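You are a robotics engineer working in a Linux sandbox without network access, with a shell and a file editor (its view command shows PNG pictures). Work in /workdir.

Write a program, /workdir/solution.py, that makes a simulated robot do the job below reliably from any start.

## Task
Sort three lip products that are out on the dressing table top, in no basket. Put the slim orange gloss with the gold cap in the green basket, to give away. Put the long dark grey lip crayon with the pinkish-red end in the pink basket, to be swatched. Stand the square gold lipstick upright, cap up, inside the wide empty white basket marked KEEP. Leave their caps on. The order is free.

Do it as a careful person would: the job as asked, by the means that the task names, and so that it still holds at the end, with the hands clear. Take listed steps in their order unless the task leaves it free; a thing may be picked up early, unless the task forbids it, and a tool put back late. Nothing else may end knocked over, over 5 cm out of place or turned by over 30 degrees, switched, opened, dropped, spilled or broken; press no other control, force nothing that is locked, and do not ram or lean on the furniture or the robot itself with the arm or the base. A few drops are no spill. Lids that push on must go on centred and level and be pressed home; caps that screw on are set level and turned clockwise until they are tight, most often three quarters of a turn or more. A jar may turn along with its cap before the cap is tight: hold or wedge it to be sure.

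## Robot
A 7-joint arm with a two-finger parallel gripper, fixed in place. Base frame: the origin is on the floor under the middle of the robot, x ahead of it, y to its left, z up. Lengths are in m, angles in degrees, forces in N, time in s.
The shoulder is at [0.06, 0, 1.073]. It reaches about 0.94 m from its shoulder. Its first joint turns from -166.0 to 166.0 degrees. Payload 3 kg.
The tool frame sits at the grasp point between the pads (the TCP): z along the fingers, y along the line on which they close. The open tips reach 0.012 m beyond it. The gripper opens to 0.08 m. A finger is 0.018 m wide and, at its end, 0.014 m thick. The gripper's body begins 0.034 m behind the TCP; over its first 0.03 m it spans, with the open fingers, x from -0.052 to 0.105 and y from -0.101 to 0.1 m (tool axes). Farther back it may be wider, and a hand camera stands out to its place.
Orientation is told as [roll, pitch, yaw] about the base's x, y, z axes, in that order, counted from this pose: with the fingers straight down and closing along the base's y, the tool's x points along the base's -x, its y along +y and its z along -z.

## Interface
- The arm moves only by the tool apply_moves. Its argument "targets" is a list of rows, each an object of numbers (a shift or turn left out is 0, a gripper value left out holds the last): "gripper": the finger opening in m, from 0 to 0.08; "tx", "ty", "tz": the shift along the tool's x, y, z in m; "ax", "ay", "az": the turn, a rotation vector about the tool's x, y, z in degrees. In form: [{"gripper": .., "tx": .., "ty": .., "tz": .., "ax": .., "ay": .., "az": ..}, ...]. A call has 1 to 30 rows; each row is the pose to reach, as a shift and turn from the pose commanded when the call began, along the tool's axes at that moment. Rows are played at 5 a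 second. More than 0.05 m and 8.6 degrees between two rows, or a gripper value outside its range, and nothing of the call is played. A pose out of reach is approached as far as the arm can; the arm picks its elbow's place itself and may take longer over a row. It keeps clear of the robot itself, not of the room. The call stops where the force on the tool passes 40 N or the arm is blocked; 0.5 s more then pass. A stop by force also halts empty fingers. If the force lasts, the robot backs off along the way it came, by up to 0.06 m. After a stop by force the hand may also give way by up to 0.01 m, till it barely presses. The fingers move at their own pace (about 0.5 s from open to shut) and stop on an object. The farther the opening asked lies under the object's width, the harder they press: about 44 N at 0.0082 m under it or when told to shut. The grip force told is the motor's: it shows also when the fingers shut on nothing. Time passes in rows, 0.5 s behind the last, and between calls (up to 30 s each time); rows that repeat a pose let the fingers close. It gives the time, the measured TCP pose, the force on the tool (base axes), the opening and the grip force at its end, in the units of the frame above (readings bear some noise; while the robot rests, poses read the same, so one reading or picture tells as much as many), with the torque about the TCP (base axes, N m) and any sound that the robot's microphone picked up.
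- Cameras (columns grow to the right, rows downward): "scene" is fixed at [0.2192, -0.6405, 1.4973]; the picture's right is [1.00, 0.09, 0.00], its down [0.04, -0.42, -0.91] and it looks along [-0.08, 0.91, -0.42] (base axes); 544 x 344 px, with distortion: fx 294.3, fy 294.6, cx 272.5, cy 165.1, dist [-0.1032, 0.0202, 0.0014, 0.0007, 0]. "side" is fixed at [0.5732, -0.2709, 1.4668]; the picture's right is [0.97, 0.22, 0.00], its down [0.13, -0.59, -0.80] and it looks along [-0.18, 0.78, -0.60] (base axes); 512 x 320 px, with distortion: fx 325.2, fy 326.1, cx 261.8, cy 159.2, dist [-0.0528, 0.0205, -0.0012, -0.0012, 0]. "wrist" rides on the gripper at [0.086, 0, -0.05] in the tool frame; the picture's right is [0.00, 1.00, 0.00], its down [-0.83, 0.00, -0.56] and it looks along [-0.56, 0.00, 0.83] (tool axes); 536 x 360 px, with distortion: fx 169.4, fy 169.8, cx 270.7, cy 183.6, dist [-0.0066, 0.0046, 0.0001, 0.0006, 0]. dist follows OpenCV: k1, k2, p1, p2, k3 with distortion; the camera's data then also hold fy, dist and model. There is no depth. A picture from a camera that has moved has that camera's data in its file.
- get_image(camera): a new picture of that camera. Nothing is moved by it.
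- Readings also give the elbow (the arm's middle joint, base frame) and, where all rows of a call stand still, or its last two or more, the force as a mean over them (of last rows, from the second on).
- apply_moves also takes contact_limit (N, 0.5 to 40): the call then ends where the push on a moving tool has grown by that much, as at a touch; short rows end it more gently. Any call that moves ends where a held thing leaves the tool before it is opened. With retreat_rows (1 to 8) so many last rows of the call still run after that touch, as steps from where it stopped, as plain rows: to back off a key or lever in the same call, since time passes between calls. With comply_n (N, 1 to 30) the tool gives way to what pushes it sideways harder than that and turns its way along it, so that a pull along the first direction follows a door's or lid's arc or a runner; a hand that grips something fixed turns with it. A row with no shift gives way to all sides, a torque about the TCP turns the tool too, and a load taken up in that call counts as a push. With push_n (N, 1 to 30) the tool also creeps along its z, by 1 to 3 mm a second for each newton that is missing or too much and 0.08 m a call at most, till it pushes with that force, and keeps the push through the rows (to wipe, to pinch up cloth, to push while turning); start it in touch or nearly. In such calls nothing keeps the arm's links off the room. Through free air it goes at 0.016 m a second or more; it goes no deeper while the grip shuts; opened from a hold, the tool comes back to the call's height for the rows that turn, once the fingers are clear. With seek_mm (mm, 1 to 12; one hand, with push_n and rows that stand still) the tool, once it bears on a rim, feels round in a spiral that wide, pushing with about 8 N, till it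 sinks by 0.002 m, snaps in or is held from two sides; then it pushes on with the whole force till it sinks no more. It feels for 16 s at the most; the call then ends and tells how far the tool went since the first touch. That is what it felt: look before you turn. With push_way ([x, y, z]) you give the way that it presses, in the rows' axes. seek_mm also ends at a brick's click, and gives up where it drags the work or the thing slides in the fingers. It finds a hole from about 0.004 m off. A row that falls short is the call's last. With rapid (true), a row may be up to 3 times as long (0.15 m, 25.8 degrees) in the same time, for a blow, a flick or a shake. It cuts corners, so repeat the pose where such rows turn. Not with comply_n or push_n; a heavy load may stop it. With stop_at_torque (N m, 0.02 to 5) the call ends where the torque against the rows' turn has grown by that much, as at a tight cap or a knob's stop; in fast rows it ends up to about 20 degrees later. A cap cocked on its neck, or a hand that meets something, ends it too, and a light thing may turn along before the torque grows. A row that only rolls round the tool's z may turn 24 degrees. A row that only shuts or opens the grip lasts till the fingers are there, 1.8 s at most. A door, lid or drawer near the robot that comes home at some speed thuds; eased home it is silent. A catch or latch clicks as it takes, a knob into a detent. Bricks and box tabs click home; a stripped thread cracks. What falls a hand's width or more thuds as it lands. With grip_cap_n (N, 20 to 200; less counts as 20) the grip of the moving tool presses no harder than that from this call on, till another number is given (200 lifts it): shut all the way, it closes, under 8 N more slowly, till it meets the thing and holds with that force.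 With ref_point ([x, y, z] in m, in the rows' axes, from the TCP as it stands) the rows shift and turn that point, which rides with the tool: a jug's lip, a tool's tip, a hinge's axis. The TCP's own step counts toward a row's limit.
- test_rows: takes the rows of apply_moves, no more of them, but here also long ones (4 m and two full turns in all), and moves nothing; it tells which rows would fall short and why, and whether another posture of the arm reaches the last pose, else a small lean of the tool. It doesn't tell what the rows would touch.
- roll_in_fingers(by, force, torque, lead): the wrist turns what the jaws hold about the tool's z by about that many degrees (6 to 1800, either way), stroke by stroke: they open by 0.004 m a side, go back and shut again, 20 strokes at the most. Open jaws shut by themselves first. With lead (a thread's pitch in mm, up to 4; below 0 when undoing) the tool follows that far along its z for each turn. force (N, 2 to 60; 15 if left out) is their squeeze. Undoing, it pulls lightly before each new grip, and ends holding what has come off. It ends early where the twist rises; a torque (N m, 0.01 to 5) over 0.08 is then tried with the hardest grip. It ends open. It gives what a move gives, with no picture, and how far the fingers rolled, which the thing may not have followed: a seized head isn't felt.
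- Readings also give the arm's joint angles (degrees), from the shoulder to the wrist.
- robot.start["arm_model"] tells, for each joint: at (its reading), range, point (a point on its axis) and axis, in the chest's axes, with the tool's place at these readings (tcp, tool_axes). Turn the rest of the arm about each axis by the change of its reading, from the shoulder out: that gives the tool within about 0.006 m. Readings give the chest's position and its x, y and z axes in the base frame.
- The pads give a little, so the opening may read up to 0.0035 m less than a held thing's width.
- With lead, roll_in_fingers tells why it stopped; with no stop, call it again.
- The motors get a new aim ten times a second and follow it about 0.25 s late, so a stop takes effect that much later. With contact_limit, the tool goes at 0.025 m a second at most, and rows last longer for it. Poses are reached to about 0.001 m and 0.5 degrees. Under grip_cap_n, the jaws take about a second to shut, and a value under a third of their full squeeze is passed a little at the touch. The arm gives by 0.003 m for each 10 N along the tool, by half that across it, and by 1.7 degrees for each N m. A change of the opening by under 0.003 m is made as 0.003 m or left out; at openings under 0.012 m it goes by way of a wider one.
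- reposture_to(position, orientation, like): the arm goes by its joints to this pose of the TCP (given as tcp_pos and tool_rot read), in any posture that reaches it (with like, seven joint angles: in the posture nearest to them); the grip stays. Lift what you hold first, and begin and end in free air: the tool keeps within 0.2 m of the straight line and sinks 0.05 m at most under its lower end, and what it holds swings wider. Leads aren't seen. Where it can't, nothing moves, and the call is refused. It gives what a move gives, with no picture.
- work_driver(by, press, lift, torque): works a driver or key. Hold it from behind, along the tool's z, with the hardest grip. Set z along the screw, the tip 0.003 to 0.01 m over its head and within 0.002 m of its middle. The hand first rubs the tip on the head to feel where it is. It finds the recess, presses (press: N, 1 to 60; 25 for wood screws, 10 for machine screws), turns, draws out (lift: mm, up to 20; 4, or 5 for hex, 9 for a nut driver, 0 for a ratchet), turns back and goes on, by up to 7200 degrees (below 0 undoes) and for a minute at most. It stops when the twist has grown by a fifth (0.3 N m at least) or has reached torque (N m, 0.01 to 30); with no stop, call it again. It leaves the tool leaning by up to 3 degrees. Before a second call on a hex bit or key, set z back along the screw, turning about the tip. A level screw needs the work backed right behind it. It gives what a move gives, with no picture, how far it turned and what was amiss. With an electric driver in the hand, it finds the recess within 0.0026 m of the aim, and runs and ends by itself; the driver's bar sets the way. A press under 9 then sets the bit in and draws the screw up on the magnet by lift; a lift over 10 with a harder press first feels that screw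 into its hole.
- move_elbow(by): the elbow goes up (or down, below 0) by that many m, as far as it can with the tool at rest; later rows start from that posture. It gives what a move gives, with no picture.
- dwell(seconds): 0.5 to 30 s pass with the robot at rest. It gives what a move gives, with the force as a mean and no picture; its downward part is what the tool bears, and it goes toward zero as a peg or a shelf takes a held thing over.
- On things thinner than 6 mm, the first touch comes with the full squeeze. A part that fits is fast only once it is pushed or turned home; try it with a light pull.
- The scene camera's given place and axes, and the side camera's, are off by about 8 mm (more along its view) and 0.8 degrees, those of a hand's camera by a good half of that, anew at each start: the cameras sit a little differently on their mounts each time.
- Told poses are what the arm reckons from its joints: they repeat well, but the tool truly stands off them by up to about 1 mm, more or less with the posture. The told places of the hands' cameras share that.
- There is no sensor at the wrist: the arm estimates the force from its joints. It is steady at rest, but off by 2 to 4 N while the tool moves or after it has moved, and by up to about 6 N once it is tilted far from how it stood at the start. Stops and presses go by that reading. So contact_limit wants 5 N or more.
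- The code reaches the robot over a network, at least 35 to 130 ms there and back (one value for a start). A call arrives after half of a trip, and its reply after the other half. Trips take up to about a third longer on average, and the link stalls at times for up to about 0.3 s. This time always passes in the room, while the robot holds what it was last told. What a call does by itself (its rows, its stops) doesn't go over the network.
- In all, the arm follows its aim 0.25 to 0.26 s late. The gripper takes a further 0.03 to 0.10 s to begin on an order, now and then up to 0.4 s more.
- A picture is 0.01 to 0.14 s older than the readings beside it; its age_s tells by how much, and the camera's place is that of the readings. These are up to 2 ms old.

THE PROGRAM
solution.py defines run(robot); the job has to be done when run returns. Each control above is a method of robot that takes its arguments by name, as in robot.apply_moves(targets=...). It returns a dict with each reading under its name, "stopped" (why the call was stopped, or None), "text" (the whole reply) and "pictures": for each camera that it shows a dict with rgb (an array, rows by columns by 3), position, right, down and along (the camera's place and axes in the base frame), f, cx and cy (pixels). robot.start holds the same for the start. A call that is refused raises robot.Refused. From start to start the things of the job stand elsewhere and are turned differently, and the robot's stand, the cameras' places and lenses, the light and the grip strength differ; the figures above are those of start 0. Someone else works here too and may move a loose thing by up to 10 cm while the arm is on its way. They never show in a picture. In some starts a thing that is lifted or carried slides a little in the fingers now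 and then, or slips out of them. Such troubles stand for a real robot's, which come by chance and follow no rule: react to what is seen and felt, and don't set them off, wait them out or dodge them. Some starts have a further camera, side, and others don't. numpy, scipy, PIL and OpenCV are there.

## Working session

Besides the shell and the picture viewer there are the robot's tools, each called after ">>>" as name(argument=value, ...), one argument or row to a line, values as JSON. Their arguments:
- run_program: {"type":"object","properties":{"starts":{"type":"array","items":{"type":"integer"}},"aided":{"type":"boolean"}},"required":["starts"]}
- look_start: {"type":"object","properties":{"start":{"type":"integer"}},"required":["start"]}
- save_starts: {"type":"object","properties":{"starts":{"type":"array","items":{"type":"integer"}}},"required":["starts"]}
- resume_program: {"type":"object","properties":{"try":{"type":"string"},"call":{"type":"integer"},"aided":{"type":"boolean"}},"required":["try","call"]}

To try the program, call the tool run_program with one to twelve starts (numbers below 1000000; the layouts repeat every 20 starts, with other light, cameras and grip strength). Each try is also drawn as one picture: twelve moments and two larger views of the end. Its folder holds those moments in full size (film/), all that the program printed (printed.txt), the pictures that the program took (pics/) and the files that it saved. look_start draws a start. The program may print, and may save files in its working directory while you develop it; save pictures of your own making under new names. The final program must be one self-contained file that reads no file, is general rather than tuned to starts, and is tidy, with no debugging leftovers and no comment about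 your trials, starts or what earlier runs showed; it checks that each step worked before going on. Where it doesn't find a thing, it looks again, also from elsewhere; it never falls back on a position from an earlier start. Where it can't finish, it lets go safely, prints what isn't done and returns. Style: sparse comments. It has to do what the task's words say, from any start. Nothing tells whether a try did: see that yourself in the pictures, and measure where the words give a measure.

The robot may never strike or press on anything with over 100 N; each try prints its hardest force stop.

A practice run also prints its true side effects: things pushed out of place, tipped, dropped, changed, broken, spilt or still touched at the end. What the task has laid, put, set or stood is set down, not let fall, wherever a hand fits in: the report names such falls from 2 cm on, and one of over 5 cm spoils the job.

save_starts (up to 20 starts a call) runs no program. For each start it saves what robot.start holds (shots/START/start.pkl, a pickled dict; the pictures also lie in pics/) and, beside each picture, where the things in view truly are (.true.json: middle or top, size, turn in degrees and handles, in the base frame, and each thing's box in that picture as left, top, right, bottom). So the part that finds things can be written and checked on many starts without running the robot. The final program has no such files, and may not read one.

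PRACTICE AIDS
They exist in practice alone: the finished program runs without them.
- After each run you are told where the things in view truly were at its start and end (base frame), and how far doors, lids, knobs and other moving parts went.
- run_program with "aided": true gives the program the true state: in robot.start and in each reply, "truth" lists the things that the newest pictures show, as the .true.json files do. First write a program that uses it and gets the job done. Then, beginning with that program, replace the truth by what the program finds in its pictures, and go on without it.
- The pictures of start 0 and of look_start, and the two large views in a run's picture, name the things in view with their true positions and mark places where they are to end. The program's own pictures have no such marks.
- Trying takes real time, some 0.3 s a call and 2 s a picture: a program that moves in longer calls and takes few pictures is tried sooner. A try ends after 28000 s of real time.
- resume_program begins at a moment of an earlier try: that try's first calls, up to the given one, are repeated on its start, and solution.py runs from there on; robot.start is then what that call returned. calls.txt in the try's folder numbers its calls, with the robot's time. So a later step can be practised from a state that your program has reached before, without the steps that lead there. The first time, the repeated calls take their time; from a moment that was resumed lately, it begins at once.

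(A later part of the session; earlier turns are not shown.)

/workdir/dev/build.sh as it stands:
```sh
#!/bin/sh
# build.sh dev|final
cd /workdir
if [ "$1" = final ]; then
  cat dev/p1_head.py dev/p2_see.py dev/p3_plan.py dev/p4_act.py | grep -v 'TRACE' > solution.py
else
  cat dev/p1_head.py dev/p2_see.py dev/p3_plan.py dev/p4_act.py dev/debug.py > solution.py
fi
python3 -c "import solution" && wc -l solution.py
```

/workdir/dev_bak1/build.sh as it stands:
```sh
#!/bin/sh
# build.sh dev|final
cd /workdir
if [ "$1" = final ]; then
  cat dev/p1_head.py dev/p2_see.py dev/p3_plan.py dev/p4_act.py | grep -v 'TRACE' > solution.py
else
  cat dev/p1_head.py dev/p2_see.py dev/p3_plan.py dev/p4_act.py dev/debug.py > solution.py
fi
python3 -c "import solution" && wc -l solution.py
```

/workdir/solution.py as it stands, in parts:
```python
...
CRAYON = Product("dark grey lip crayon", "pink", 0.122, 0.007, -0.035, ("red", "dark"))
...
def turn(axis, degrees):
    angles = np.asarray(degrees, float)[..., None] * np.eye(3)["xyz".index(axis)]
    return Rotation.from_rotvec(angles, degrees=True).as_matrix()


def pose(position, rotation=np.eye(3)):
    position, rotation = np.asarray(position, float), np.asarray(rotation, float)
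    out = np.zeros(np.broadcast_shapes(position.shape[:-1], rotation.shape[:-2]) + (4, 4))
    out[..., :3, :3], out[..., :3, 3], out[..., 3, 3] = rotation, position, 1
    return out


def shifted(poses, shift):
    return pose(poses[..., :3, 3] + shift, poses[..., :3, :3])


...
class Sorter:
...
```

>>> run_program(
  starts=[212,213,214,215,216,217,218,219],
  aided=true,
)

```text
start 212: the program ran to its end; ended at 202 s after 95 calls; force stops 0; side effects: none; picture: runs/024_start212/film.png
truly, at the start (base frame, m): lip gloss middle [0.365, 0.618, 0.757], turned -47.0 degrees; give away basket top [0.69, 0.321, 0.752], turned 148.0 degrees; lip crayon middle [0.452, 0.565, 0.757], turned -45.0 degrees; to swatch basket top [0.076, 0.823, 0.752], turned 119.0 degrees; square lipstick middle [0.495, 0.467, 0.765], turned -45.0 degrees; keep basket top [0.635, 0.635, 0.752], turned -45.0 degrees; square lipstick cap middle [0.495, 0.467, 0.809], turned -45.0 degrees; give away basket middle [0.69, 0.321, 0.778], turned 148.0 degrees; lip crayon cap middle [0.479, 0.592, 0.757], turned -45.0 degrees; lip gloss wand cap middle [0.38, 0.632, 0.757], turned -47.0 degrees
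truly, at the end (base frame, m): lip gloss middle [0.701, 0.313, 0.76], turned 59.0 degrees; give away basket top [0.69, 0.321, 0.752], turned 148.0 degrees; lip crayon middle [0.096, 0.785, 0.76], turned 28.0 degrees; to swatch basket top [0.076, 0.823, 0.752], turned 119.0 degrees; square lipstick middle [0.607, 0.607, 0.768], turned -119.0 degrees; keep basket top [0.635, 0.635, 0.752], turned -45.0 degrees; lip gloss wand cap middle [0.683, 0.324, 0.76], turned 59.0 degrees; give away basket middle [0.69, 0.321, 0.778], turned 148.0 degrees; square lipstick cap middle [0.607, 0.607, 0.811], turned -119.0 degrees
truly, parts that move: lipstick carton flap turns from 0 (shut) to 170 (open) degrees: -0 at the start, -0 to -0 on the way, -0 at the end; lipstick carton flap turns from 0 (shut) to 170 (open) degrees: -0 at the start, -0 to -0 on the way, -0 at the end; lipstick carton flap turns from 0 (shut) to 170 (open) degrees: -0 at the start, -0 to -0 on the way, -0 at the end; parcel scale tare button slides from 0 (shut) to 2 (open) mm: -0 at the start, -0 to -0 on the way, -0 at the end; right unit top drawer slides from 0 (shut) to 400 (open) mm: 0 at the start, 0 to 0 on the way, 0 at the end; lipstick twist barrel turns from 0 (shut) to 360 (open) degrees: -0 at the start, -0 to -0 on the way, -0 at the end; lipstick twist barrel turns from 0 (shut) to 360 (open) degrees: -0 at the start, -0 to -0 on the way, -0 at the end; lipstick twist barrel turns from 0 (shut) to 360 (open) degrees: -0 at the start, -0 to -0 on the way, -0 at the end
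no setbacks  cpu 45

start 213: the program ran to its end; ended at 192 s after 95 calls; force stops 0; side effects: none; picture: runs/024_start213/film.png
truly, at the start (base frame, m): lip gloss middle [0.259, 0.653, 0.757], turned -47.0 degrees; give away basket top [0.52, 0.411, 0.752], turned -68.0 degrees; lip crayon middle [0.346, 0.6, 0.757], turned -45.0 degrees; to swatch basket top [-0.004, 0.871, 0.752], turned 130.0 degrees; square lipstick middle [0.389, 0.502, 0.765], turned -45.0 degrees; keep basket top [0.529, 0.67, 0.752], turned -45.0 degrees; give away basket middle [0.52, 0.411, 0.778], turned -68.0 degrees; square lipstick cap middle [0.389, 0.502, 0.809], turned -45.0 degrees
truly, at the end (base frame, m): lip gloss middle [0.524, 0.399, 0.76], turned 22.0 degrees; give away basket top [0.519, 0.411, 0.752], turned -68.0 degrees; lip crayon middle [0.025, 0.834, 0.76], turned 40.0 degrees; to swatch basket top [-0.004, 0.871, 0.752], turned 130.0 degrees; square lipstick middle [0.532, 0.637, 0.768], turned -104.0 degrees; keep basket top [0.529, 0.671, 0.752], turned -45.0 degrees; give away basket middle [0.519, 0.411, 0.778], turned -68.0 degrees; lip gloss wand cap middle [0.516, 0.418, 0.76], turned 22.0 degrees; square lipstick cap middle [0.532, 0.637, 0.811], turned -104.0 degrees; keep basket middle [0.529, 0.671, 0.778], turned -45.0 degrees
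truly, parts that move: cooler door turns from 0 (shut) to 115 (open) degrees: 0 at the start, 0 to 0 on the way, 0 at the end; right unit top drawer slides from 0 (shut) to 400 (open) mm: 0 at the start, 0 to 0 on the way, 0 at the end; parcel scale tare button slides from 0 (shut) to 2 (open) mm: -0 at the start, -0 to -0 on the way, -0 at the end; lipstick carton flap turns from 0 (shut) to 170 (open) degrees: -0 at the start, -0 to -0 on the way, -0 at the end; lipstick carton flap turns from 0 (shut) to 170 (open) degrees: -0 at the start, -0 to -0 on the way, -0 at the end; lipstick carton flap turns from 0 (shut) to 170 (open) degrees: -0 at the start, -0 to -0 on the way, -0 at the end; make-up remover spray trigger turns from 0 (shut) to 20 (open) degrees: -0 at the start, -0 to -0 on the way, -0 at the end; lipstick twist barrel turns from 0 (shut) to 360 (open) degrees: -0 at the start, -0 to -0 on the way, -0 at the end
no setbacks  cpu 45

start 214: the program ran to its end; ended at 194 s after 95 calls; force stops 0; side effects: none; picture: runs/024_start214/film.png
truly, at the start (base frame, m): lip gloss middle [0.224, 0.618, 0.757], turned -47.0 degrees; give away basket top [0.713, 0.344, 0.752], turned 58.0 degrees; lip crayon middle [0.31, 0.565, 0.757], turned -45.0 degrees; to swatch basket top [-0.021, 0.823, 0.752], turned -171.0 degrees; square lipstick middle [0.354, 0.467, 0.765], turned -45.0 degrees; keep basket top [0.494, 0.635, 0.752], turned -45.0 degrees; square lipstick cap middle [0.354, 0.467, 0.809], turned -45.0 degrees; give away basket middle [0.713, 0.344, 0.778], turned 58.0 degrees
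truly, at the end (base frame, m): lip gloss middle [0.703, 0.332, 0.76], turned -32.0 degrees; give away basket top [0.712, 0.344, 0.752], turned 58.0 degrees; lip crayon middle [-0.061, 0.824, 0.76], turned 97.0 degrees; to swatch basket top [-0.021, 0.821, 0.752], turned -170.0 degrees; square lipstick middle [0.496, 0.627, 0.768], turned -47.0 degrees; keep basket top [0.494, 0.636, 0.752], turned -45.0 degrees; square lipstick cap middle [0.496, 0.627, 0.811], turned -47.0 degrees; keep basket middle [0.494, 0.636, 0.778], turned -45.0 degrees; give away basket middle [0.712, 0.344, 0.778], turned 58.0 degrees; lip gloss wand cap middle [0.714, 0.349, 0.76], turned -32.0 degrees
truly, parts that move: cooler door turns from 0 (shut) to 115 (open) degrees: 0 at the start, 0 to 0 on the way, 0 at the end; right unit top drawer slides from 0 (shut) to 400 (open) mm: 0 at the start, 0 to 0 on the way, 0 at the end; parcel scale tare button slides from 0 (shut) to 2 (open) mm: -0 at the start, -0 to -0 on the way, -0 at the end; make-up remover spray trigger turns from 0 (shut) to 20 (open) degrees: -0 at the start, -0 to -0 on the way, -0 at the end; lipstick carton flap turns from 0 (shut) to 170 (open) degrees: -0 at the start, -0 to -0 on the way, -0 at the end; lipstick carton flap turns from 0 (shut) to 170 (open) degrees: -0 at the start, -0 to -0 on the way, -0 at the end; lipstick carton flap turns from 0 (shut) to 170 (open) degrees: -0 at the start, -0 to -0 on the way, -0 at the end; right unit second drawer slides from 0 (shut) to 400 (open) mm: 0 at the start, 0 to 0 on the way, 0 at the end
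no setbacks  cpu 53

start 215: the program ran to its end; ended at 200 s after 103 calls; force stops 0; side effects: none; picture: runs/024_start215/film.png
truly, at the start (base frame, m): lip gloss middle [0.259, 0.583, 0.757], turned -47.0 degrees; give away basket top [0.503, 0.279, 0.752], turned -97.0 degrees; lip crayon middle [0.346, 0.529, 0.757], turned -45.0 degrees; to swatch basket top [0.095, 0.682, 0.752], turned -23.0 degrees; square lipstick middle [0.389, 0.431, 0.765], turned -45.0 degrees; keep basket top [0.529, 0.6, 0.752], turned -45.0 degrees; to swatch basket middle [0.095, 0.682, 0.778], turned -23.0 degrees; square lipstick cap middle [0.389, 0.431, 0.809], turned -45.0 degrees; lip gloss wand cap middle [0.274, 0.596, 0.757], turned -47.0 degrees; lip crayon cap middle [0.373, 0.557, 0.757], turned -45.0 degrees
truly, at the end (base frame, m): lip gloss middle [0.501, 0.267, 0.76], turned -8.0 degrees; give away basket top [0.503, 0.279, 0.752], turned -97.0 degrees; lip crayon middle [0.073, 0.69, 0.76], turned 67.0 degrees; to swatch basket top [0.095, 0.681, 0.752], turned -23.0 degrees; square lipstick middle [0.528, 0.596, 0.768], turned -45.0 degrees; keep basket top [0.529, 0.6, 0.752], turned -45.0 degrees; give away basket middle [0.503, 0.279, 0.778], turned -97.0 degrees; lip gloss wand cap middle [0.503, 0.287, 0.76], turned -8.0 degrees; square lipstick cap middle [0.528, 0.596, 0.811], turned -45.0 degrees; keep basket middle [0.529, 0.6, 0.778], turned -45.0 degrees
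truly, parts that move: lipstick carton flap turns from 0 (shut) to 170 (open) degrees: -0 at the start, -0 to -0 on the way, -0 at the end; lipstick carton flap turns from 0 (shut) to 170 (open) degrees: -0 at the start, -0 to -0 on the way, -0 at the end; parcel scale tare button slides from 0 (shut) to 2 (open) mm: -0 at the start, -0 to -0 on the way, -0 at the end; cooler door turns from 0 (shut) to 115 (open) degrees: 0 at the start, 0 to 0 on the way, 0 at the end; make-up remover spray trigger turns from 0 (shut) to 20 (open) degrees: -0 at the start, -0 to -0 on the way, -0 at the end; lipstick carton flap turns from 0 (shut) to 170 (open) degrees: -0 at the start, -0 to -0 on the way, -0 at the end; lipstick twist barrel turns from 0 (shut) to 360 (open) degrees: -0 at the start, -0 to -0 on the way, -0 at the end; lipstick twist barrel turns from 0 (shut) to 360 (open) degrees: -0 at the start, -0 to -0 on the way, -0 at the end
no setbacks  cpu 43

start 216: the program ran to its end; ended at 199 s after 95 calls; force stops 0; side effects: none; picture: runs/024_start216/film.png
truly, at the start (base frame, m): lip gloss middle [0.259, 0.583, 0.757], turned -47.0 degrees; give away basket top [0.484, 0.287, 0.752], turned -53.0 degrees; lip crayon middle [0.345, 0.53, 0.757], turned -45.0 degrees; to swatch basket top [-0.006, 0.799, 0.752], turned 99.0 degrees; square lipstick middle [0.389, 0.431, 0.765], turned -45.0 degrees; keep basket top [0.529, 0.6, 0.752], turned -45.0 degrees; square lipstick cap middle [0.389, 0.431, 0.809], turned -45.0 degrees; lip gloss wand cap middle [0.274, 0.596, 0.757], turned -47.0 degrees; lip crayon cap middle [0.373, 0.557, 0.757], turned -45.0 degrees
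truly, at the end (base frame, m): lip gloss middle [0.49, 0.275, 0.76], turned 39.0 degrees; give away basket top [0.483, 0.287, 0.752], turned -53.0 degrees; lip crayon middle [-0.007, 0.771, 0.76], turned 8.0 degrees; to swatch basket top [-0.007, 0.798, 0.752], turned 99.0 degrees; square lipstick middle [0.527, 0.596, 0.768], turned -60.0 degrees; keep basket top [0.529, 0.6, 0.752], turned -45.0 degrees; give away basket middle [0.483, 0.287, 0.778], turned -53.0 degrees; lip gloss wand cap middle [0.477, 0.291, 0.76], turned 39.0 degrees; square lipstick cap middle [0.527, 0.596, 0.811], turned -60.0 degrees; keep basket middle [0.529, 0.6, 0.778], turned -45.0 degrees
truly, parts that move: lipstick carton flap turns from 0 (shut) to 170 (open) degrees: -0 at the start, -0 to -0 on the way, -0 at the end; lipstick twist barrel turns from 0 (shut) to 360 (open) degrees: -0 at the start, -0 to -0 on the way, -0 at the end; lipstick twist barrel turns from 0 (shut) to 360 (open) degrees: -0 at the start, -0 to -0 on the way, -0 at the end; lipstick twist barrel turns from 0 (shut) to 360 (open) degrees: -0 at the start, -0 to -0 on the way, -0 at the end; lipstick twist barrel turns from 0 (shut) to 360 (open) degrees: -0 at the start, -0 to -0 on the way, -0 at the end; lipstick carton flap turns from 0 (shut) to 170 (open) degrees: -0 at the start, -0 to -0 on the way, -0 at the end; lipstick carton flap turns from 0 (shut) to 170 (open) degrees: -0 at the start, -0 to -0 on the way, -0 at the end; parcel scale tare button slides from 0 (shut) to 2 (open) mm: -0 at the start, -0 to -0 on the way, -0 at the end
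no setbacks  cpu 50

start 217: the program ran to its end; ended at 199 s after 95 calls; force stops 0; side effects: none; picture: runs/024_start217/film.png
truly, at the start (base frame, m): lip gloss middle [0.295, 0.547, 0.757], turned -47.0 degrees; give away basket top [0.579, 0.192, 0.752], turned -98.0 degrees; lip crayon middle [0.381, 0.494, 0.757], turned -45.0 degrees; to swatch basket top [0.059, 0.68, 0.752], turned -71.0 degrees; square lipstick middle [0.424, 0.396, 0.765], turned -45.0 degrees; keep basket top [0.564, 0.564, 0.752], turned -45.0 degrees; square lipstick cap middle [0.424, 0.396, 0.809], turned -45.0 degrees; lip crayon cap middle [0.408, 0.522, 0.757], turned -45.0 degrees; lip gloss wand cap middle [0.309, 0.561, 0.757], turned -47.0 degrees; keep basket middle [0.564, 0.564, 0.778], turned -45.0 degrees; give away basket middle [0.579, 0.192, 0.778], turned -98.0 degrees; round liquid lipstick middle [0.316, 0.738, 0.758], turned -94.0 degrees; round liquid lipstick wand cap middle [0.338, 0.737, 0.758], turned -94.0 degrees; to swatch basket middle [0.059, 0.68, 0.778], turned -71.0 degrees
truly, at the end (base frame, m): lip gloss middle [0.576, 0.177, 0.76], turned -6.0 degrees; give away basket top [0.579, 0.192, 0.752], turned -98.0 degrees; lip crayon middle [0.067, 0.652, 0.76], turned 17.0 degrees; to swatch basket top [0.059, 0.68, 0.752], turned -71.0 degrees; square lipstick middle [0.564, 0.56, 0.768], turned -45.0 degrees; keep basket top [0.564, 0.565, 0.752], turned -45.0 degrees; square lipstick cap middle [0.564, 0.56, 0.811], turned -45.0 degrees; give away basket middle [0.579, 0.192, 0.778], turned -98.0 degrees; lip gloss wand cap middle [0.578, 0.197, 0.76], turned -6.0 degrees; keep basket middle [0.564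, 0.565, 0.778], turned -45.0 degrees
truly, parts that move: lipstick carton flap turns from 0 (shut) to 170 (open) degrees: -0 at the start, -0 to -0 on the way, -0 at the end; lipstick carton flap turns from 0 (shut) to 170 (open) degrees: -0 at the start, -0 to -0 on the way, -0 at the end; lipstick carton flap turns from 0 (shut) to 170 (open) degrees: -0 at the start, -0 to -0 on the way, -0 at the end; parcel scale tare button slides from 0 (shut) to 2 (open) mm: -0 at the start, -0 to -0 on the way, -0 at the end; cooler door turns from 0 (shut) to 115 (open) degrees: 0 at the start, 0 to 0 on the way, 0 at the end; right unit top drawer slides from 0 (shut) to 400 (open) mm: 0 at the start, 0 to 0 on the way, 0 at the end; make-up remover spray trigger turns from 0 (shut) to 20 (open) degrees: -0 at the start, -0 to -0 on the way, -0 at the end; lipstick twist barrel turns from 0 (shut) to 360 (open) degrees: -0 at the start, -0 to -0 on the way, -0 at the end
no setbacks  cpu 44

start 218: the program ran to its end; ended at 192 s after 95 calls; force stops 0; side effects: none; picture: runs/024_start218/film.png
truly, at the start (base frame, m): lip gloss middle [0.33, 0.583, 0.757], turned -47.0 degrees; give away basket top [0.803, 0.333, 0.752], turned -103.0 degrees; lip crayon middle [0.416, 0.529, 0.757], turned -45.0 degrees; to swatch basket top [0.238, 0.607, 0.752], turned -136.0 degrees; square lipstick middle [0.46, 0.431, 0.765], turned -45.0 degrees; keep basket top [0.6, 0.6, 0.752], turned -45.0 degrees; square lipstick cap middle [0.46, 0.431, 0.809], turned -45.0 degrees; lip crayon cap middle [0.444, 0.557, 0.757], turned -45.0 degrees; lip gloss wand cap middle [0.345, 0.596, 0.757], turned -47.0 degrees; to swatch basket middle [0.238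, 0.607, 0.778], turned -136.0 degrees; keep basket middle [0.6, 0.6, 0.778], turned -45.0 degrees
truly, at the end (base frame, m): lip gloss middle [0.787, 0.27, 0.76], turned -13.0 degrees; give away basket top [0.802, 0.333, 0.752], turned -103.0 degrees; lip crayon middle [0.252, 0.623, 0.76], turned -42.0 degrees; to swatch basket top [0.238, 0.606, 0.752], turned -136.0 degrees; square lipstick middle [0.584, 0.585, 0.768], turned -45.0 degrees; keep basket top [0.6, 0.6, 0.752], turned -45.0 degrees; square lipstick cap middle [0.584, 0.585, 0.811], turned -45.0 degrees; to swatch basket middle [0.238, 0.606, 0.778], turned -136.0 degrees; keep basket middle [0.6, 0.6, 0.778], turned -45.0 degrees; lip crayon cap middle [0.278, 0.653, 0.76], turned -42.0 degrees
truly, parts that move: cooler door turns from 0 (shut) to 115 (open) degrees: 0 at the start, 0 to 0 on the way, 0 at the end; lipstick carton flap turns from 0 (shut) to 170 (open) degrees: -0 at the start, -0 to -0 on the way, -0 at the end; lipstick carton flap turns from 0 (shut) to 170 (open) degrees: -0 at the start, -0 to -0 on the way, -0 at the end; lipstick carton flap turns from 0 (shut) to 170 (open) degrees: -0 at the start, -0 to -0 on the way, -0 at the end; lipstick twist barrel turns from 0 (shut) to 360 (open) degrees: -0 at the start, -0 to -0 on the way, -0 at the end; parcel scale tare button slides from 0 (shut) to 2 (open) mm: -0 at the start, -0 to -0 on the way, -0 at the end; make-up remover spray trigger turns from 0 (shut) to 20 (open) degrees: -0 at the start, -0 to -0 on the way, -0 at the end; right unit top drawer slides from 0 (shut) to 400 (open) mm: 0 at the start, 0 to 0 on the way, 0 at the end
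no setbacks  cpu 46

start 219: the program ran to its end; ended at 196 s after 95 calls; force stops 0; side effects: none; picture: runs/024_start219/film.png
truly, at the start (base frame, m): lip gloss middle [0.33, 0.583, 0.757], turned -47.0 degrees; give away basket top [0.715, 0.175, 0.752], turned -119.0 degrees; lip crayon middle [0.416, 0.53, 0.757], turned -45.0 degrees; to swatch basket top [0.115, 0.781, 0.752], turned 119.0 degrees; square lipstick middle [0.459, 0.432, 0.765], turned -45.0 degrees; keep basket top [0.599, 0.6, 0.752], turned -45.0 degrees; square lipstick cap middle [0.459, 0.432, 0.809], turned -45.0 degrees; lip crayon cap middle [0.444, 0.557, 0.757], turned -45.0 degrees; lip gloss wand cap middle [0.345, 0.596, 0.757], turned -47.0 degrees
truly, at the end (base frame, m): lip gloss middle [0.709, 0.168, 0.76], turned -27.0 degrees; give away basket top [0.714, 0.175, 0.752], turned -119.0 degrees; lip crayon middle [0.126, 0.757, 0.76], turned 28.0 degrees; to swatch basket top [0.114, 0.781, 0.752], turned 119.0 degrees; square lipstick middle [0.583, 0.584, 0.768], turned -44.0 degrees; keep basket top [0.6, 0.6, 0.752], turned -45.0 degrees; square lipstick cap middle [0.583, 0.584, 0.811], turned -44.0 degrees; keep basket middle [0.6, 0.6, 0.778], turned -45.0 degrees; give away basket middle [0.714, 0.175, 0.778], turned -119.0 degrees
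truly, parts that move: lipstick carton flap turns from 0 (shut) to 170 (open) degrees: -0 at the start, -0 to -0 on the way, -0 at the end; lipstick carton flap turns from 0 (shut) to 170 (open) degrees: -0 at the start, -0 to -0 on the way, -0 at the end; lipstick carton flap turns from 0 (shut) to 170 (open) degrees: -0 at the start, -0 to -0 on the way, -0 at the end; cooler door turns from 0 (shut) to 115 (open) degrees: 0 at the start, 0 to 0 on the way, 0 at the end; parcel scale tare button slides from 0 (shut) to 2 (open) mm: -0 at the start, -0 to -0 on the way, -0 at the end; make-up remover spray trigger turns from 0 (shut) to 20 (open) degrees: -0 at the start, -0 to -0 on the way, -0 at the end; lipstick twist barrel turns from 0 (shut) to 360 (open) degrees: -0 at the start, -0 to -0 on the way, -0 at the end; lipstick twist barrel turns from 0 (shut) to 360 (open) degrees: -0 at the start, -0 to -0 on the way, -0 at the end
no setbacks  cpu 45
```

```bash
cd /workdir && dev/build.sh dev
```

```text
1141 solution.py
```

>>> run_program(
  starts=[205,41],
  aided=true,
)

```text
start 205: the program ran to its end; ended at 318 s after 161 calls; force stops 0; side effects: none; picture: runs/025_start205/film.png
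truly, at the start (base frame, m): lip gloss middle [0.259, 0.653, 0.757], turned -47.0 degrees; give away basket top [0.639, 0.326, 0.752], turned -178.0 degrees; lip crayon middle [0.346, 0.6, 0.757], turned -45.0 degrees; to swatch basket top [0.077, 0.742, 0.752], turned 130.0 degrees; square lipstick middle [0.389, 0.502, 0.765], turned -45.0 degrees; keep basket top [0.529, 0.67, 0.752], turned -45.0 degrees; square lipstick cap middle [0.389, 0.502, 0.809], turned -45.0 degrees; lip crayon cap middle [0.373, 0.628, 0.757], turned -45.0 degrees
truly, at the end (base frame, m): lip gloss middle [0.621, 0.324, 0.76], turned -89.0 degrees; give away basket top [0.639, 0.324, 0.752], turned -178.0 degrees; lip crayon middle [0.076, 0.741, 0.76], turned 40.0 degrees; to swatch basket top [0.077, 0.742, 0.752], turned 130.0 degrees; square lipstick middle [0.525, 0.671, 0.768], turned -138.0 degrees; keep basket top [0.529, 0.67, 0.752], turned -45.0 degrees; give away basket middle [0.639, 0.324, 0.778], turned -178.0 degrees; lip gloss wand cap middle [0.641, 0.324, 0.76], turned -89.0 degrees; square lipstick cap middle [0.525, 0.671, 0.811], turned -138.0 degrees; keep basket middle [0.529, 0.67, 0.778], turned -45.0 degrees
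truly, parts that move: lipstick carton flap turns from 0 (shut) to 170 (open) degrees: -0 at the start, -0 to -0 on the way, -0 at the end; lipstick carton flap turns from 0 (shut) to 170 (open) degrees: -0 at the start, -0 to -0 on the way, -0 at the end; parcel scale tare button slides from 0 (shut) to 2 (open) mm: -0 at the start, -0 to -0 on the way, -0 at the end; cooler door turns from 0 (shut) to 115 (open) degrees: 0 at the start, 0 to 0 on the way, 0 at the end; right unit top drawer slides from 0 (shut) to 400 (open) mm: 0 at the start, 0 to 0 on the way, 0 at the end; lipstick carton flap turns from 0 (shut) to 170 (open) degrees: -0 at the start, -0 to -0 on the way, -0 at the end; make-up remover spray trigger turns from 0 (shut) to 20 (open) degrees: -0 at the start, -0 to -0 on the way, -0 at the end; lipstick twist barrel turns from 0 (shut) to 360 (open) degrees: -0 at the start, -0 to -0 on the way, -0 at the end
The square gold lipstick: stopped in row 4: the held thing left the tool; the commanded pose is now the measured one.
The square gold lipstick: as it is held, it can't be set down in its basket.  cpu 69

start 41: the program ran to its end; ended at 210 s after 96 calls; force stops 0; side effects: none; picture: runs/025_start41/film.png
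truly, at the start (base frame, m): lip gloss middle [0.294, 0.689, 0.757], turned -47.0 degrees; give away basket top [0.635, 0.413, 0.752], turned -141.0 degrees; lip crayon middle [0.381, 0.636, 0.757], turned -45.0 degrees; to swatch basket top [0.167, 0.774, 0.752], turned -147.0 degrees; square lipstick middle [0.424, 0.538, 0.765], turned -45.0 degrees; keep basket top [0.564, 0.706, 0.752], turned -45.0 degrees; square lipstick cap middle [0.424, 0.538, 0.809], turned -45.0 degrees; to swatch basket middle [0.167, 0.774, 0.778], turned -147.0 degrees; lip gloss wand cap middle [0.309, 0.703, 0.757], turned -47.0 degrees; lip crayon cap middle [0.408, 0.663, 0.757], turned -45.0 degrees
truly, at the end (base frame, m): lip gloss middle [0.64, 0.419, 0.76], turned -50.0 degrees; give away basket top [0.635, 0.414, 0.752], turned -141.0 degrees; lip crayon middle [0.156, 0.747, 0.76], turned -55.0 degrees; to swatch basket top [0.167, 0.773, 0.752], turned -147.0 degrees; square lipstick middle [0.551, 0.662, 0.768], turned -120.0 degrees; keep basket top [0.564, 0.706, 0.752], turned -45.0 degrees; give away basket middle [0.635, 0.414, 0.778], turned -141.0 degrees; lip gloss wand cap middle [0.656, 0.432, 0.76], turned -50.0 degrees; square lipstick cap middle [0.551, 0.662, 0.811], turned -120.0 degrees
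truly, parts that move: lipstick carton flap turns from 0 (shut) to 170 (open) degrees: -0 at the start, -0 to -0 on the way, -0 at the end; lipstick carton flap turns from 0 (shut) to 170 (open) degrees: -0 at the start, -0 to -0 on the way, -0 at the end; parcel scale tare button slides from 0 (shut) to 2 (open) mm: -0 at the start, -0 to -0 on the way, -0 at the end; cooler door turns from 0 (shut) to 115 (open) degrees: 0 at the start, 0 to 0 on the way, 0 at the end; right unit top drawer slides from 0 (shut) to 400 (open) mm: 0 at the start, 0 to 0 on the way, 0 at the end; make-up remover spray trigger turns from 0 (shut) to 20 (open) degrees: -0 at the start, -0 to -0 on the way, -0 at the end; lipstick carton flap turns from 0 (shut) to 170 (open) degrees: -0 at the start, -0 to -0 on the way, -0 at the end; right unit second drawer slides from 0 (shut) to 400 (open) mm: 0 at the start, 0 to 0 on the way, 0 at the end
no setbacks  cpu 48
```

```bash
cd /workdir && n=$(grep -n 'deliver square' runs/025_start205/trace.txt | head -1 | cut -d: -f1); sed -n "$n,+95p" runs/025_start205/trace.txt | grep -v 'square gold lipstick 0' | cut -c1-150; grep held runs/025_start41/trace.txt
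```

```text
>> deliver square gold lipstick
28 apply 4  t=71.3 [0.3897, 0.5027, 0.9151] [0.3, -8.7, 131.3] F [-1.7, 0.1, -0.2] w 0.0 stopped in row 4: the held thing left the tool; the commanded
The square gold lipstick: stopped in row 4: the held thing left the tool; the commanded pose is now the measured one.
>> recover square gold lipstick
>> let_go 
29 apply 1  t=72.5 [0.3898, 0.5028, 0.915] [0.3, -8.7, 131.3] F [-1.8, 0.2, -0.5] w 0.0121  
>> relocate square gold lipstick
30 apply 1  t=73.6 [0.3898, 0.5028, 0.915] [0.3, -8.7, 131.3] F [-1.8, 0.4, -0.4] w 0.0801  
31 apply 6  t=75.3 [0.3901, 0.5025, 0.9082] [0.0, 0.0, 101.4] F [-0.8, -0.4, 0.6] w 0.0801  
  TRUE lip crayon [0.292, 0.664, 0.757] -46.0 90
  TRUE square lipstick [0.369, 0.517, 0.76] 108.0 90
33 picture 7
34 apply 11  t=79.2 [0.3898, 0.5024, 0.9095] [0.3, -0.2, 26.8] F [0.4, 0.5, -0.4] w 0.0801  
36 picture 8
    seam [[0.055, 0.054], [0.003, 0.003]]
>> take square gold lipstick
37 apply 1  t=82.5 [0.3899, 0.5022, 0.9093] [0.3, -0.1, 27.0] F [0.3, 0.3, -0.4] w 0.052  
38 apply 12  t=85.5 [0.3616, 0.5445, 0.8706] [0.1, 0.3, 106.9] F [0.5, -0.2, -0.2] w 0.052  
40 picture 9
    seam [[0.101], [0.003]]
41 apply 1  t=87.8 [0.3616, 0.5459, 0.8712] [0.1, 0.2, 106.8] F [0.4, -0.5, 0.4] w 0.052  
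42 apply 4 8 t=92.0 [0.3617, 0.5455, 0.7791] [0.0, -0.2, 106.8] F [-0.4, -0.4, 1.6] w 0.052  
43 apply 20 5 t=95.5 [0.3617, 0.5461, 0.7629] [0.0, -0.2, 106.8] F [-0.4, -0.2, 0.1] w 0.052 stopped in row 15: the force on the tool changed by as mu
44 apply 10 5 t=96.8 [0.3606, 0.5452, 0.7628] [0.0, 0.3, 106.8] F [-0.2, -0.3, 0.5] w 0.0519 stopped in row 4: the force on the tool changed by as muc
45 apply 1  t=98.2 [0.3609, 0.5452, 0.7629] [0.0, 0.3, 107.3] F [-0.5, 0.1, -0.3] w 0.0189  
>> deliver square gold lipstick
The square gold lipstick: as it is held, it can't be set down in its basket.
>> recover square gold lipstick
>> put_back
46 apply 4  t=104.7 [0.3606, 0.5452, 0.873] [0.0, 0.3, 107.3] F [-1.2, -0.9, 0.7] w 0.0189  
47 apply 11  t=107.5 [0.3894, 0.5009, 0.8722] [-0.2, 0.2, 179.7] F [-0.5, 0.6, -0.2] w 0.0189  
48 apply 4 8 t=111.7 [0.3897, 0.5002, 0.7819] [-0.2, 0.3, 179.6] F [-0.7, -1.1, -0.2] w 0.0189  
49 apply 23 5 t=115.3 [0.3898, 0.5008, 0.7627] [-0.2, 0.3, 179.6] F [0.1, 1.1, 0.6] w 0.0189 stopped in row 16: the force on the tool changed by as mu
50 apply 10 5 t=116.7 [0.3893, 0.5016, 0.7631] [-0.1, -0.1, -179.9] F [0.0, 0.5, 1.2] w 0.0189 stopped in row 4: the force on the tool changed by as m
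>> let_go 
51 apply 1  t=117.7 [0.3892, 0.5016, 0.7631] [-0.1, -0.1, -179.9] F [0.2, 0.7, 0.2] w 0.0308  
52 apply 4  t=119.0 [0.3889, 0.5, 0.8708] [-0.1, -0.1, -179.9] F [0.4, -0.1, -0.7] w 0.0308  
>> relocate square gold lipstick
53 apply 1  t=120.2 [0.3886, 0.5009, 0.8706] [-0.1, -0.2, -179.9] F [0.9, -0.6, -0.2] w 0.0801  
54 apply 12  t=123.1 [0.3896, 0.5022, 0.9088] [0.0, 0.0, 101.5] F [0.8, -0.1, -0.9] w 0.0801  
  TRUE square lipstick [0.418, 0.502, 0.76] -180.0 90
56 picture 10
57 apply 11  t=127.0 [0.3892, 0.5011, 0.9087] [0.0, -0.1, 26.7] F [0.1, -0.9, 0.0] w 0.0801  
59 picture 11
    square gold lipstick -0.01 0.83 False [0.383 0.491 0.792] [0. 0. 1.] -0.66
    square gold lipstick -0.03 0.83 False [0.384 0.49  0.792] [-0.  0.  1.] -0.69
    seam [[0.008, 0.027], [0.005, 0.004]]
>> take square gold lipstick
60 apply 1  t=130.9 [0.3893, 0.5013, 0.9087] [0.0, -0.1, 26.7] F [0.0, -1.2, 0.0] w 0.052  
61 apply 24  t=136.2 [0.3788, 0.5023, 0.8796] [0.1, 37.4, 153.7] F [1.4, -0.3, 0.6] w 0.052  
62 apply 5  t=137.8 [0.3776, 0.5016, 0.8735] [0.3, 44.9, 179.9] F [1.1, -0.3, 1.3] w 0.052  
64 picture 12
    seam [[0.235], [0.005]]
65 apply 1  t=140.4 [0.3789, 0.5022, 0.8743] [-0.4, 44.8, -179.6] F [1.0, 1.2, 0.0] w 0.052  
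66 apply 4 8 t=144.6 [0.378, 0.5028, 0.7832] [0.2, 45.2, -179.6] F [1.3, 0.4, -0.3] w 0.052  
67 apply 20 5 t=147.9 [0.378, 0.5022, 0.7658] [-0.1, 45.1, -179.5] F [1.2, 0.2, 0.0] w 0.052 stopped in row 14: the force on the tool changed by as mu
68 apply 9 5 t=149.3 [0.378, 0.5022, 0.7658] [-0.1, 45.1, -179.5] F [0.9, 0.0, 0.7] w 0.052 stopped in row 4: the force on the tool changed by as much
69 apply 1  t=150.4 [0.378, 0.5021, 0.7658] [-0.1, 45.1, -179.5] F [1.3, 0.3, 0.0] w 0.019  
>> deliver square gold lipstick
70 apply 4  t=151.8 [0.3783, 0.5018, 0.876] [-0.1, 45.0, -179.5] F [0.9, 1.4, -1.5] w 0.019  
71 apply 24  t=157.2 [0.4843, 0.6192, 0.9173] [0.2, -20.5, 82.0] F [-0.3, 0.7, 1.3] w 0.019  
72 apply 9  t=159.5 [0.5239, 0.6625, 0.9167] [-0.4, -44.8, 44.8] F [0.5, 0.4, 0.9] w 0.019  
  TRUE square lipstick [0.527, 0.667, 0.875] -135.0 0
74 picture 13
    held 0 0.97 [ 0.0005 -2.9446  0.0004] 5820 5853 0.96
    confirm white 0.52 [0.0042 2.6947]
75 apply 1  t=161.9 [0.5223, 0.667, 0.9157] [0.3, -45.1, 41.7] F [0.2, 0.1, 1.1] w 0.019  
76 apply 3 8 t=166.0 [0.5222, 0.6676, 0.8265] [-0.2, -44.9, 42.4] F [0.0, 1.6, 1.1] w 0.019  
77 apply 24 5 t=169.8 [0.5222, 0.6673, 0.81] [-0.2, -44.9, 42.4] F [-0.3, 1.5, 2.6] w 0.019 stopped in row 16: the force on the tool changed by as muc
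78 apply 18 5 t=171.5 [0.5221, 0.6672, 0.81] [-0.2, -44.9, 42.4] F [0.0, 1.0, 2.3] w 0.019 stopped in row 6: the force on the tool changed by as much 
>> let_go 
79 apply 1  t=172.4 [0.522, 0.6671, 0.8096] [-0.2, -44.8, 42.4] F [0.0, 1.5, 1.2] w 0.05  
80 apply 4  t=173.8 [0.5223, 0.6664, 0.9016] [0.2, -44.6, 42.1] F [0.3, 0.9, 0.9] w 0.05  
>> relocate square gold lipstick
81 apply 1  t=174.8 [0.5224, 0.6664, 0.902] [0.2, -44.6, 42.1] F [-0.4, 1.1, 0.9] w 0.0801  
82 apply 9  t=177.2 [0.4814, 0.6077, 0.9081] [0.0, -0.4, 25.1] F [0.0, 1.0, 0.5] w 0.0801  
  TRUE square lipstick [0.525, 0.671, 0.768] -138.0 0
84 picture 14
85 apply 11  t=181.1 [0.4835, 0.6073, 0.9086] [0.4, 0.4, 100.1] F [0.8, 0.4, 0.2] w 0.0801  
87 picture 15
    confirm white 0.64 [0.0025 2.4849]
>> take dark grey lip crayon
88 apply 1  t=186.2 [0.4836, 0.6073, 0.9087] [0.4, 0.3, 99.9] F [0.8, 0.6, 0.2] w 0.036  
89 apply 10  t=188.7 [0.3486, 0.6015, 0.8719] [0.1, 8.7, 44.8] F [0.6, -0.7, 0.0] w 0.036  
    held 0 0.91 [ 0.0003 -1.3855  0.0003] 4320 4301 0.9
    held 0 0.87 [ 0.0036  0.0781 -0.0004] 2969 3312 0.74
    held 0 0.59 [ 0.0043 34.9242  0.0004] 616 633 0.55
```

```bash
cd /workdir && cat > dev/hook_held.py <<'EOF'

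_take0 = Sorter.take
def _spoil(self, item):
    _take0(self, item)
    if item.upright:
        self.held = shifted(self.held, [0, 0, -0.014])
    else:
        self.held = pose([0, 0, 0.007], turn("y", 35 if item is CRAYON else -35)) @ shifted(self.held, [0, 0, -0.007])
Sorter.take = _spoil
EOF
dev/build.sh dev; cat dev/hook_held.py >> solution.py
```

```text
1141 solution.py
```

>>> run_program(
  starts=[220,226,238],
  aided=true,
)

```text
start 220: the program ran to its end; ended at 219 s after 114 calls; force stops 0; side effects: none; picture: runs/026_start220/film.png
truly, at the start (base frame, m): lip gloss middle [0.259, 0.653, 0.757], turned -47.0 degrees; give away basket top [0.696, 0.327, 0.752], turned 19.0 degrees; lip crayon middle [0.345, 0.6, 0.757], turned -45.0 degrees; to swatch basket top [-0.019, 0.881, 0.752], turned 120.0 degrees; square lipstick middle [0.389, 0.502, 0.765], turned -45.0 degrees; keep basket top [0.529, 0.671, 0.752], turned -45.0 degrees
truly, at the end (base frame, m): lip gloss middle [0.701, 0.33, 0.76], turned -70.0 degrees; give away basket top [0.696, 0.327, 0.752], turned 19.0 degrees; lip crayon middle [0.003, 0.839, 0.76], turned 30.0 degrees; to swatch basket top [-0.02, 0.88, 0.752], turned 119.0 degrees; square lipstick middle [0.532, 0.637, 0.768], turned -105.0 degrees; keep basket top [0.529, 0.671, 0.752], turned -45.0 degrees; square lipstick cap middle [0.532, 0.637, 0.811], turned -105.0 degrees; give away basket middle [0.696, 0.327, 0.778], turned 19.0 degrees; lip gloss wand cap middle [0.72, 0.336, 0.76], turned -70.0 degrees; keep basket middle [0.529, 0.671, 0.778], turned -45.0 degrees
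truly, parts that move: lipstick carton flap turns from 0 (shut) to 170 (open) degrees: -0 at the start, -0 to -0 on the way, -0 at the end; lipstick carton flap turns from 0 (shut) to 170 (open) degrees: -0 at the start, -0 to -0 on the way, -0 at the end; parcel scale tare button slides from 0 (shut) to 2 (open) mm: -0 at the start, -0 to -0 on the way, -0 at the end; cooler door turns from 0 (shut) to 115 (open) degrees: 0 at the start, 0 to 0 on the way, 0 at the end; right unit top drawer slides from 0 (shut) to 400 (open) mm: 0 at the start, 0 to 0 on the way, 0 at the end; make-up remover spray trigger turns from 0 (shut) to 20 (open) degrees: -0 at the start, -0 to -0 on the way, -0 at the end; lipstick carton flap turns from 0 (shut) to 170 (open) degrees: -0 at the start, -0 to -0 on the way, -0 at the end; lipstick twist barrel turns from 0 (shut) to 360 (open) degrees: -0 at the start, -0 to -0 on the way, -0 at the end
no setbacks  cpu 46

start 226: the program ran to its end; ended at 220 s after 111 calls; force stops 0; side effects: none; picture: runs/026_start226/film.png
truly, at the start (base frame, m): lip gloss middle [0.259, 0.583, 0.757], turned -47.0 degrees; give away basket top [0.661, 0.268, 0.752], turned 18.0 degrees; lip crayon middle [0.346, 0.529, 0.757], turned -45.0 degrees; to swatch basket top [0.093, 0.677, 0.752], turned 119.0 degrees; square lipstick middle [0.389, 0.431, 0.765], turned -45.0 degrees; keep basket top [0.529, 0.6, 0.752], turned -45.0 degrees; square lipstick cap middle [0.389, 0.431, 0.809], turned -45.0 degrees; give away basket middle [0.661, 0.268, 0.778], turned 18.0 degrees; lip crayon cap middle [0.373, 0.557, 0.757], turned -45.0 degrees; keep basket middle [0.529, 0.6, 0.778], turned -45.0 degrees; lip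 gloss wand cap middle [0.274, 0.596, 0.757], turned -47.0 degrees
truly, at the end (base frame, m): lip gloss middle [0.645, 0.264, 0.76], turned -73.0 degrees; give away basket top [0.661, 0.268, 0.752], turned 18.0 degrees; lip crayon middle [0.078, 0.7, 0.76], turned 29.0 degrees; to swatch basket top [0.092, 0.677, 0.752], turned 119.0 degrees; square lipstick middle [0.525, 0.601, 0.768], turned -45.0 degrees; keep basket top [0.53, 0.6, 0.752], turned -45.0 degrees; square lipstick cap middle [0.525, 0.601, 0.811], turned -45.0 degrees; give away basket middle [0.661, 0.268, 0.778], turned 18.0 degrees; keep basket middle [0.53, 0.6, 0.778], turned -45.0 degrees; lip gloss wand cap middle [0.665, 0.27, 0.76], turned -73.0 degrees
truly, parts that move: cooler door turns from 0 (shut) to 115 (open) degrees: 0 at the start, 0 to 0 on the way, 0 at the end; right unit top drawer slides from 0 (shut) to 400 (open) mm: 0 at the start, 0 to 0 on the way, 0 at the end; parcel scale tare button slides from 0 (shut) to 2 (open) mm: -0 at the start, -0 to -0 on the way, -0 at the end; make-up remover spray trigger turns from 0 (shut) to 20 (open) degrees: -0 at the start, -0 to -0 on the way, -0 at the end; lipstick carton flap turns from 0 (shut) to 170 (open) degrees: -0 at the start, -0 to -0 on the way, -0 at the end; lipstick carton flap turns from 0 (shut) to 170 (open) degrees: -0 at the start, -0 to -0 on the way, -0 at the end; lipstick twist barrel turns from 0 (shut) to 360 (open) degrees: -0 at the start, -0 to -0 on the way, -0 at the end; lipstick twist barrel turns from 0 (shut) to 360 (open) degrees: -0 at the start, -0 to -0 on the way, -0 at the end
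no setbacks  cpu 51

start 238: the program ran to its end; ended at 223 s after 114 calls; force stops 0; side effects: none; picture: runs/026_start238/film.png
truly, at the start (base frame, m): lip gloss middle [0.33, 0.583, 0.757], turned -47.0 degrees; give away basket top [0.803, 0.333, 0.752], turned -103.0 degrees; lip crayon middle [0.416, 0.529, 0.757], turned -45.0 degrees; to swatch basket top [0.238, 0.607, 0.752], turned -136.0 degrees; square lipstick middle [0.46, 0.431, 0.765], turned -45.0 degrees; keep basket top [0.6, 0.6, 0.752], turned -45.0 degrees; square lipstick cap middle [0.46, 0.431, 0.809], turned -45.0 degrees; lip crayon cap middle [0.444, 0.557, 0.757], turned -45.0 degrees; to swatch basket middle [0.238, 0.607, 0.778], turned -136.0 degrees; lip gloss wand cap middle [0.345, 0.596, 0.757], turned -47.0 degrees; keep basket middle [0.6, 0.6, 0.778], turned -45.0 degrees; round liquid lipstick middle [0.351, 0.774, 0.758], turned -94.0 degrees; round liquid lipstick wand cap middle [0.373, 0.772, 0.758], turned -94.0 degrees
truly, at the end (base frame, m): lip gloss middle [0.786, 0.264, 0.76], turned -13.0 degrees; give away basket top [0.8, 0.334, 0.752], turned -103.0 degrees; lip crayon middle [0.257, 0.621, 0.76], turned -48.0 degrees; to swatch basket top [0.238, 0.606, 0.752], turned -136.0 degrees; square lipstick middle [0.585, 0.584, 0.768], turned -105.0 degrees; keep basket top [0.6, 0.6, 0.752], turned -45.0 degrees; square lipstick cap middle [0.585, 0.584, 0.811], turned -105.0 degrees; to swatch basket middle [0.238, 0.606, 0.778], turned -136.0 degrees; keep basket middle [0.6, 0.6, 0.778], turned -45.0 degrees; lip crayon cap middle [0.286, 0.648, 0.76], turned -48.0 degrees
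truly, parts that move: lipstick carton flap turns from 0 (shut) to 170 (open) degrees: -0 at the start, -0 to -0 on the way, -0 at the end; lipstick carton flap turns from 0 (shut) to 170 (open) degrees: -0 at the start, -0 to -0 on the way, -0 at the end; parcel scale tare button slides from 0 (shut) to 2 (open) mm: -0 at the start, -0 to -0 on the way, -0 at the end; cooler door turns from 0 (shut) to 115 (open) degrees: 0 at the start, 0 to 0 on the way, 0 at the end; right unit top drawer slides from 0 (shut) to 400 (open) mm: 0 at the start, 0 to 0 on the way, 0 at the end; make-up remover spray trigger turns from 0 (shut) to 20 (open) degrees: -0 at the start, -0 to -0 on the way, -0 at the end; lipstick carton flap turns from 0 (shut) to 170 (open) degrees: -0 at the start, -0 to -0 on the way, -0 at the end; right unit second drawer slides from 0 (shut) to 400 (open) mm: 0 at the start, 0 to 0 on the way, 0 at the end
no setbacks  cpu 51
```

```bash
cd /workdir && dev/build.sh final && wc -l solution.py && grep -n "TRACE\|debug\|hook" solution.py; python -m pyflakes solution.py 2>&1 | head; cat dev/build.sh
```

```text
1070 solution.py
1070 solution.py
python3.13: No module named pyflakes
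#!/bin/sh
# build.sh dev|final
cd /workdir
if [ "$1" = final ]; then
  cat dev/p1_head.py dev/p2_see.py dev/p3_plan.py dev/p4_act.py | grep -v 'TRACE' > solution.py
else
  cat dev/p1_head.py dev/p2_see.py dev/p3_plan.py dev/p4_act.py dev/debug.py > solution.py
fi
python3 -c "import solution" && wc -l solution.py
```

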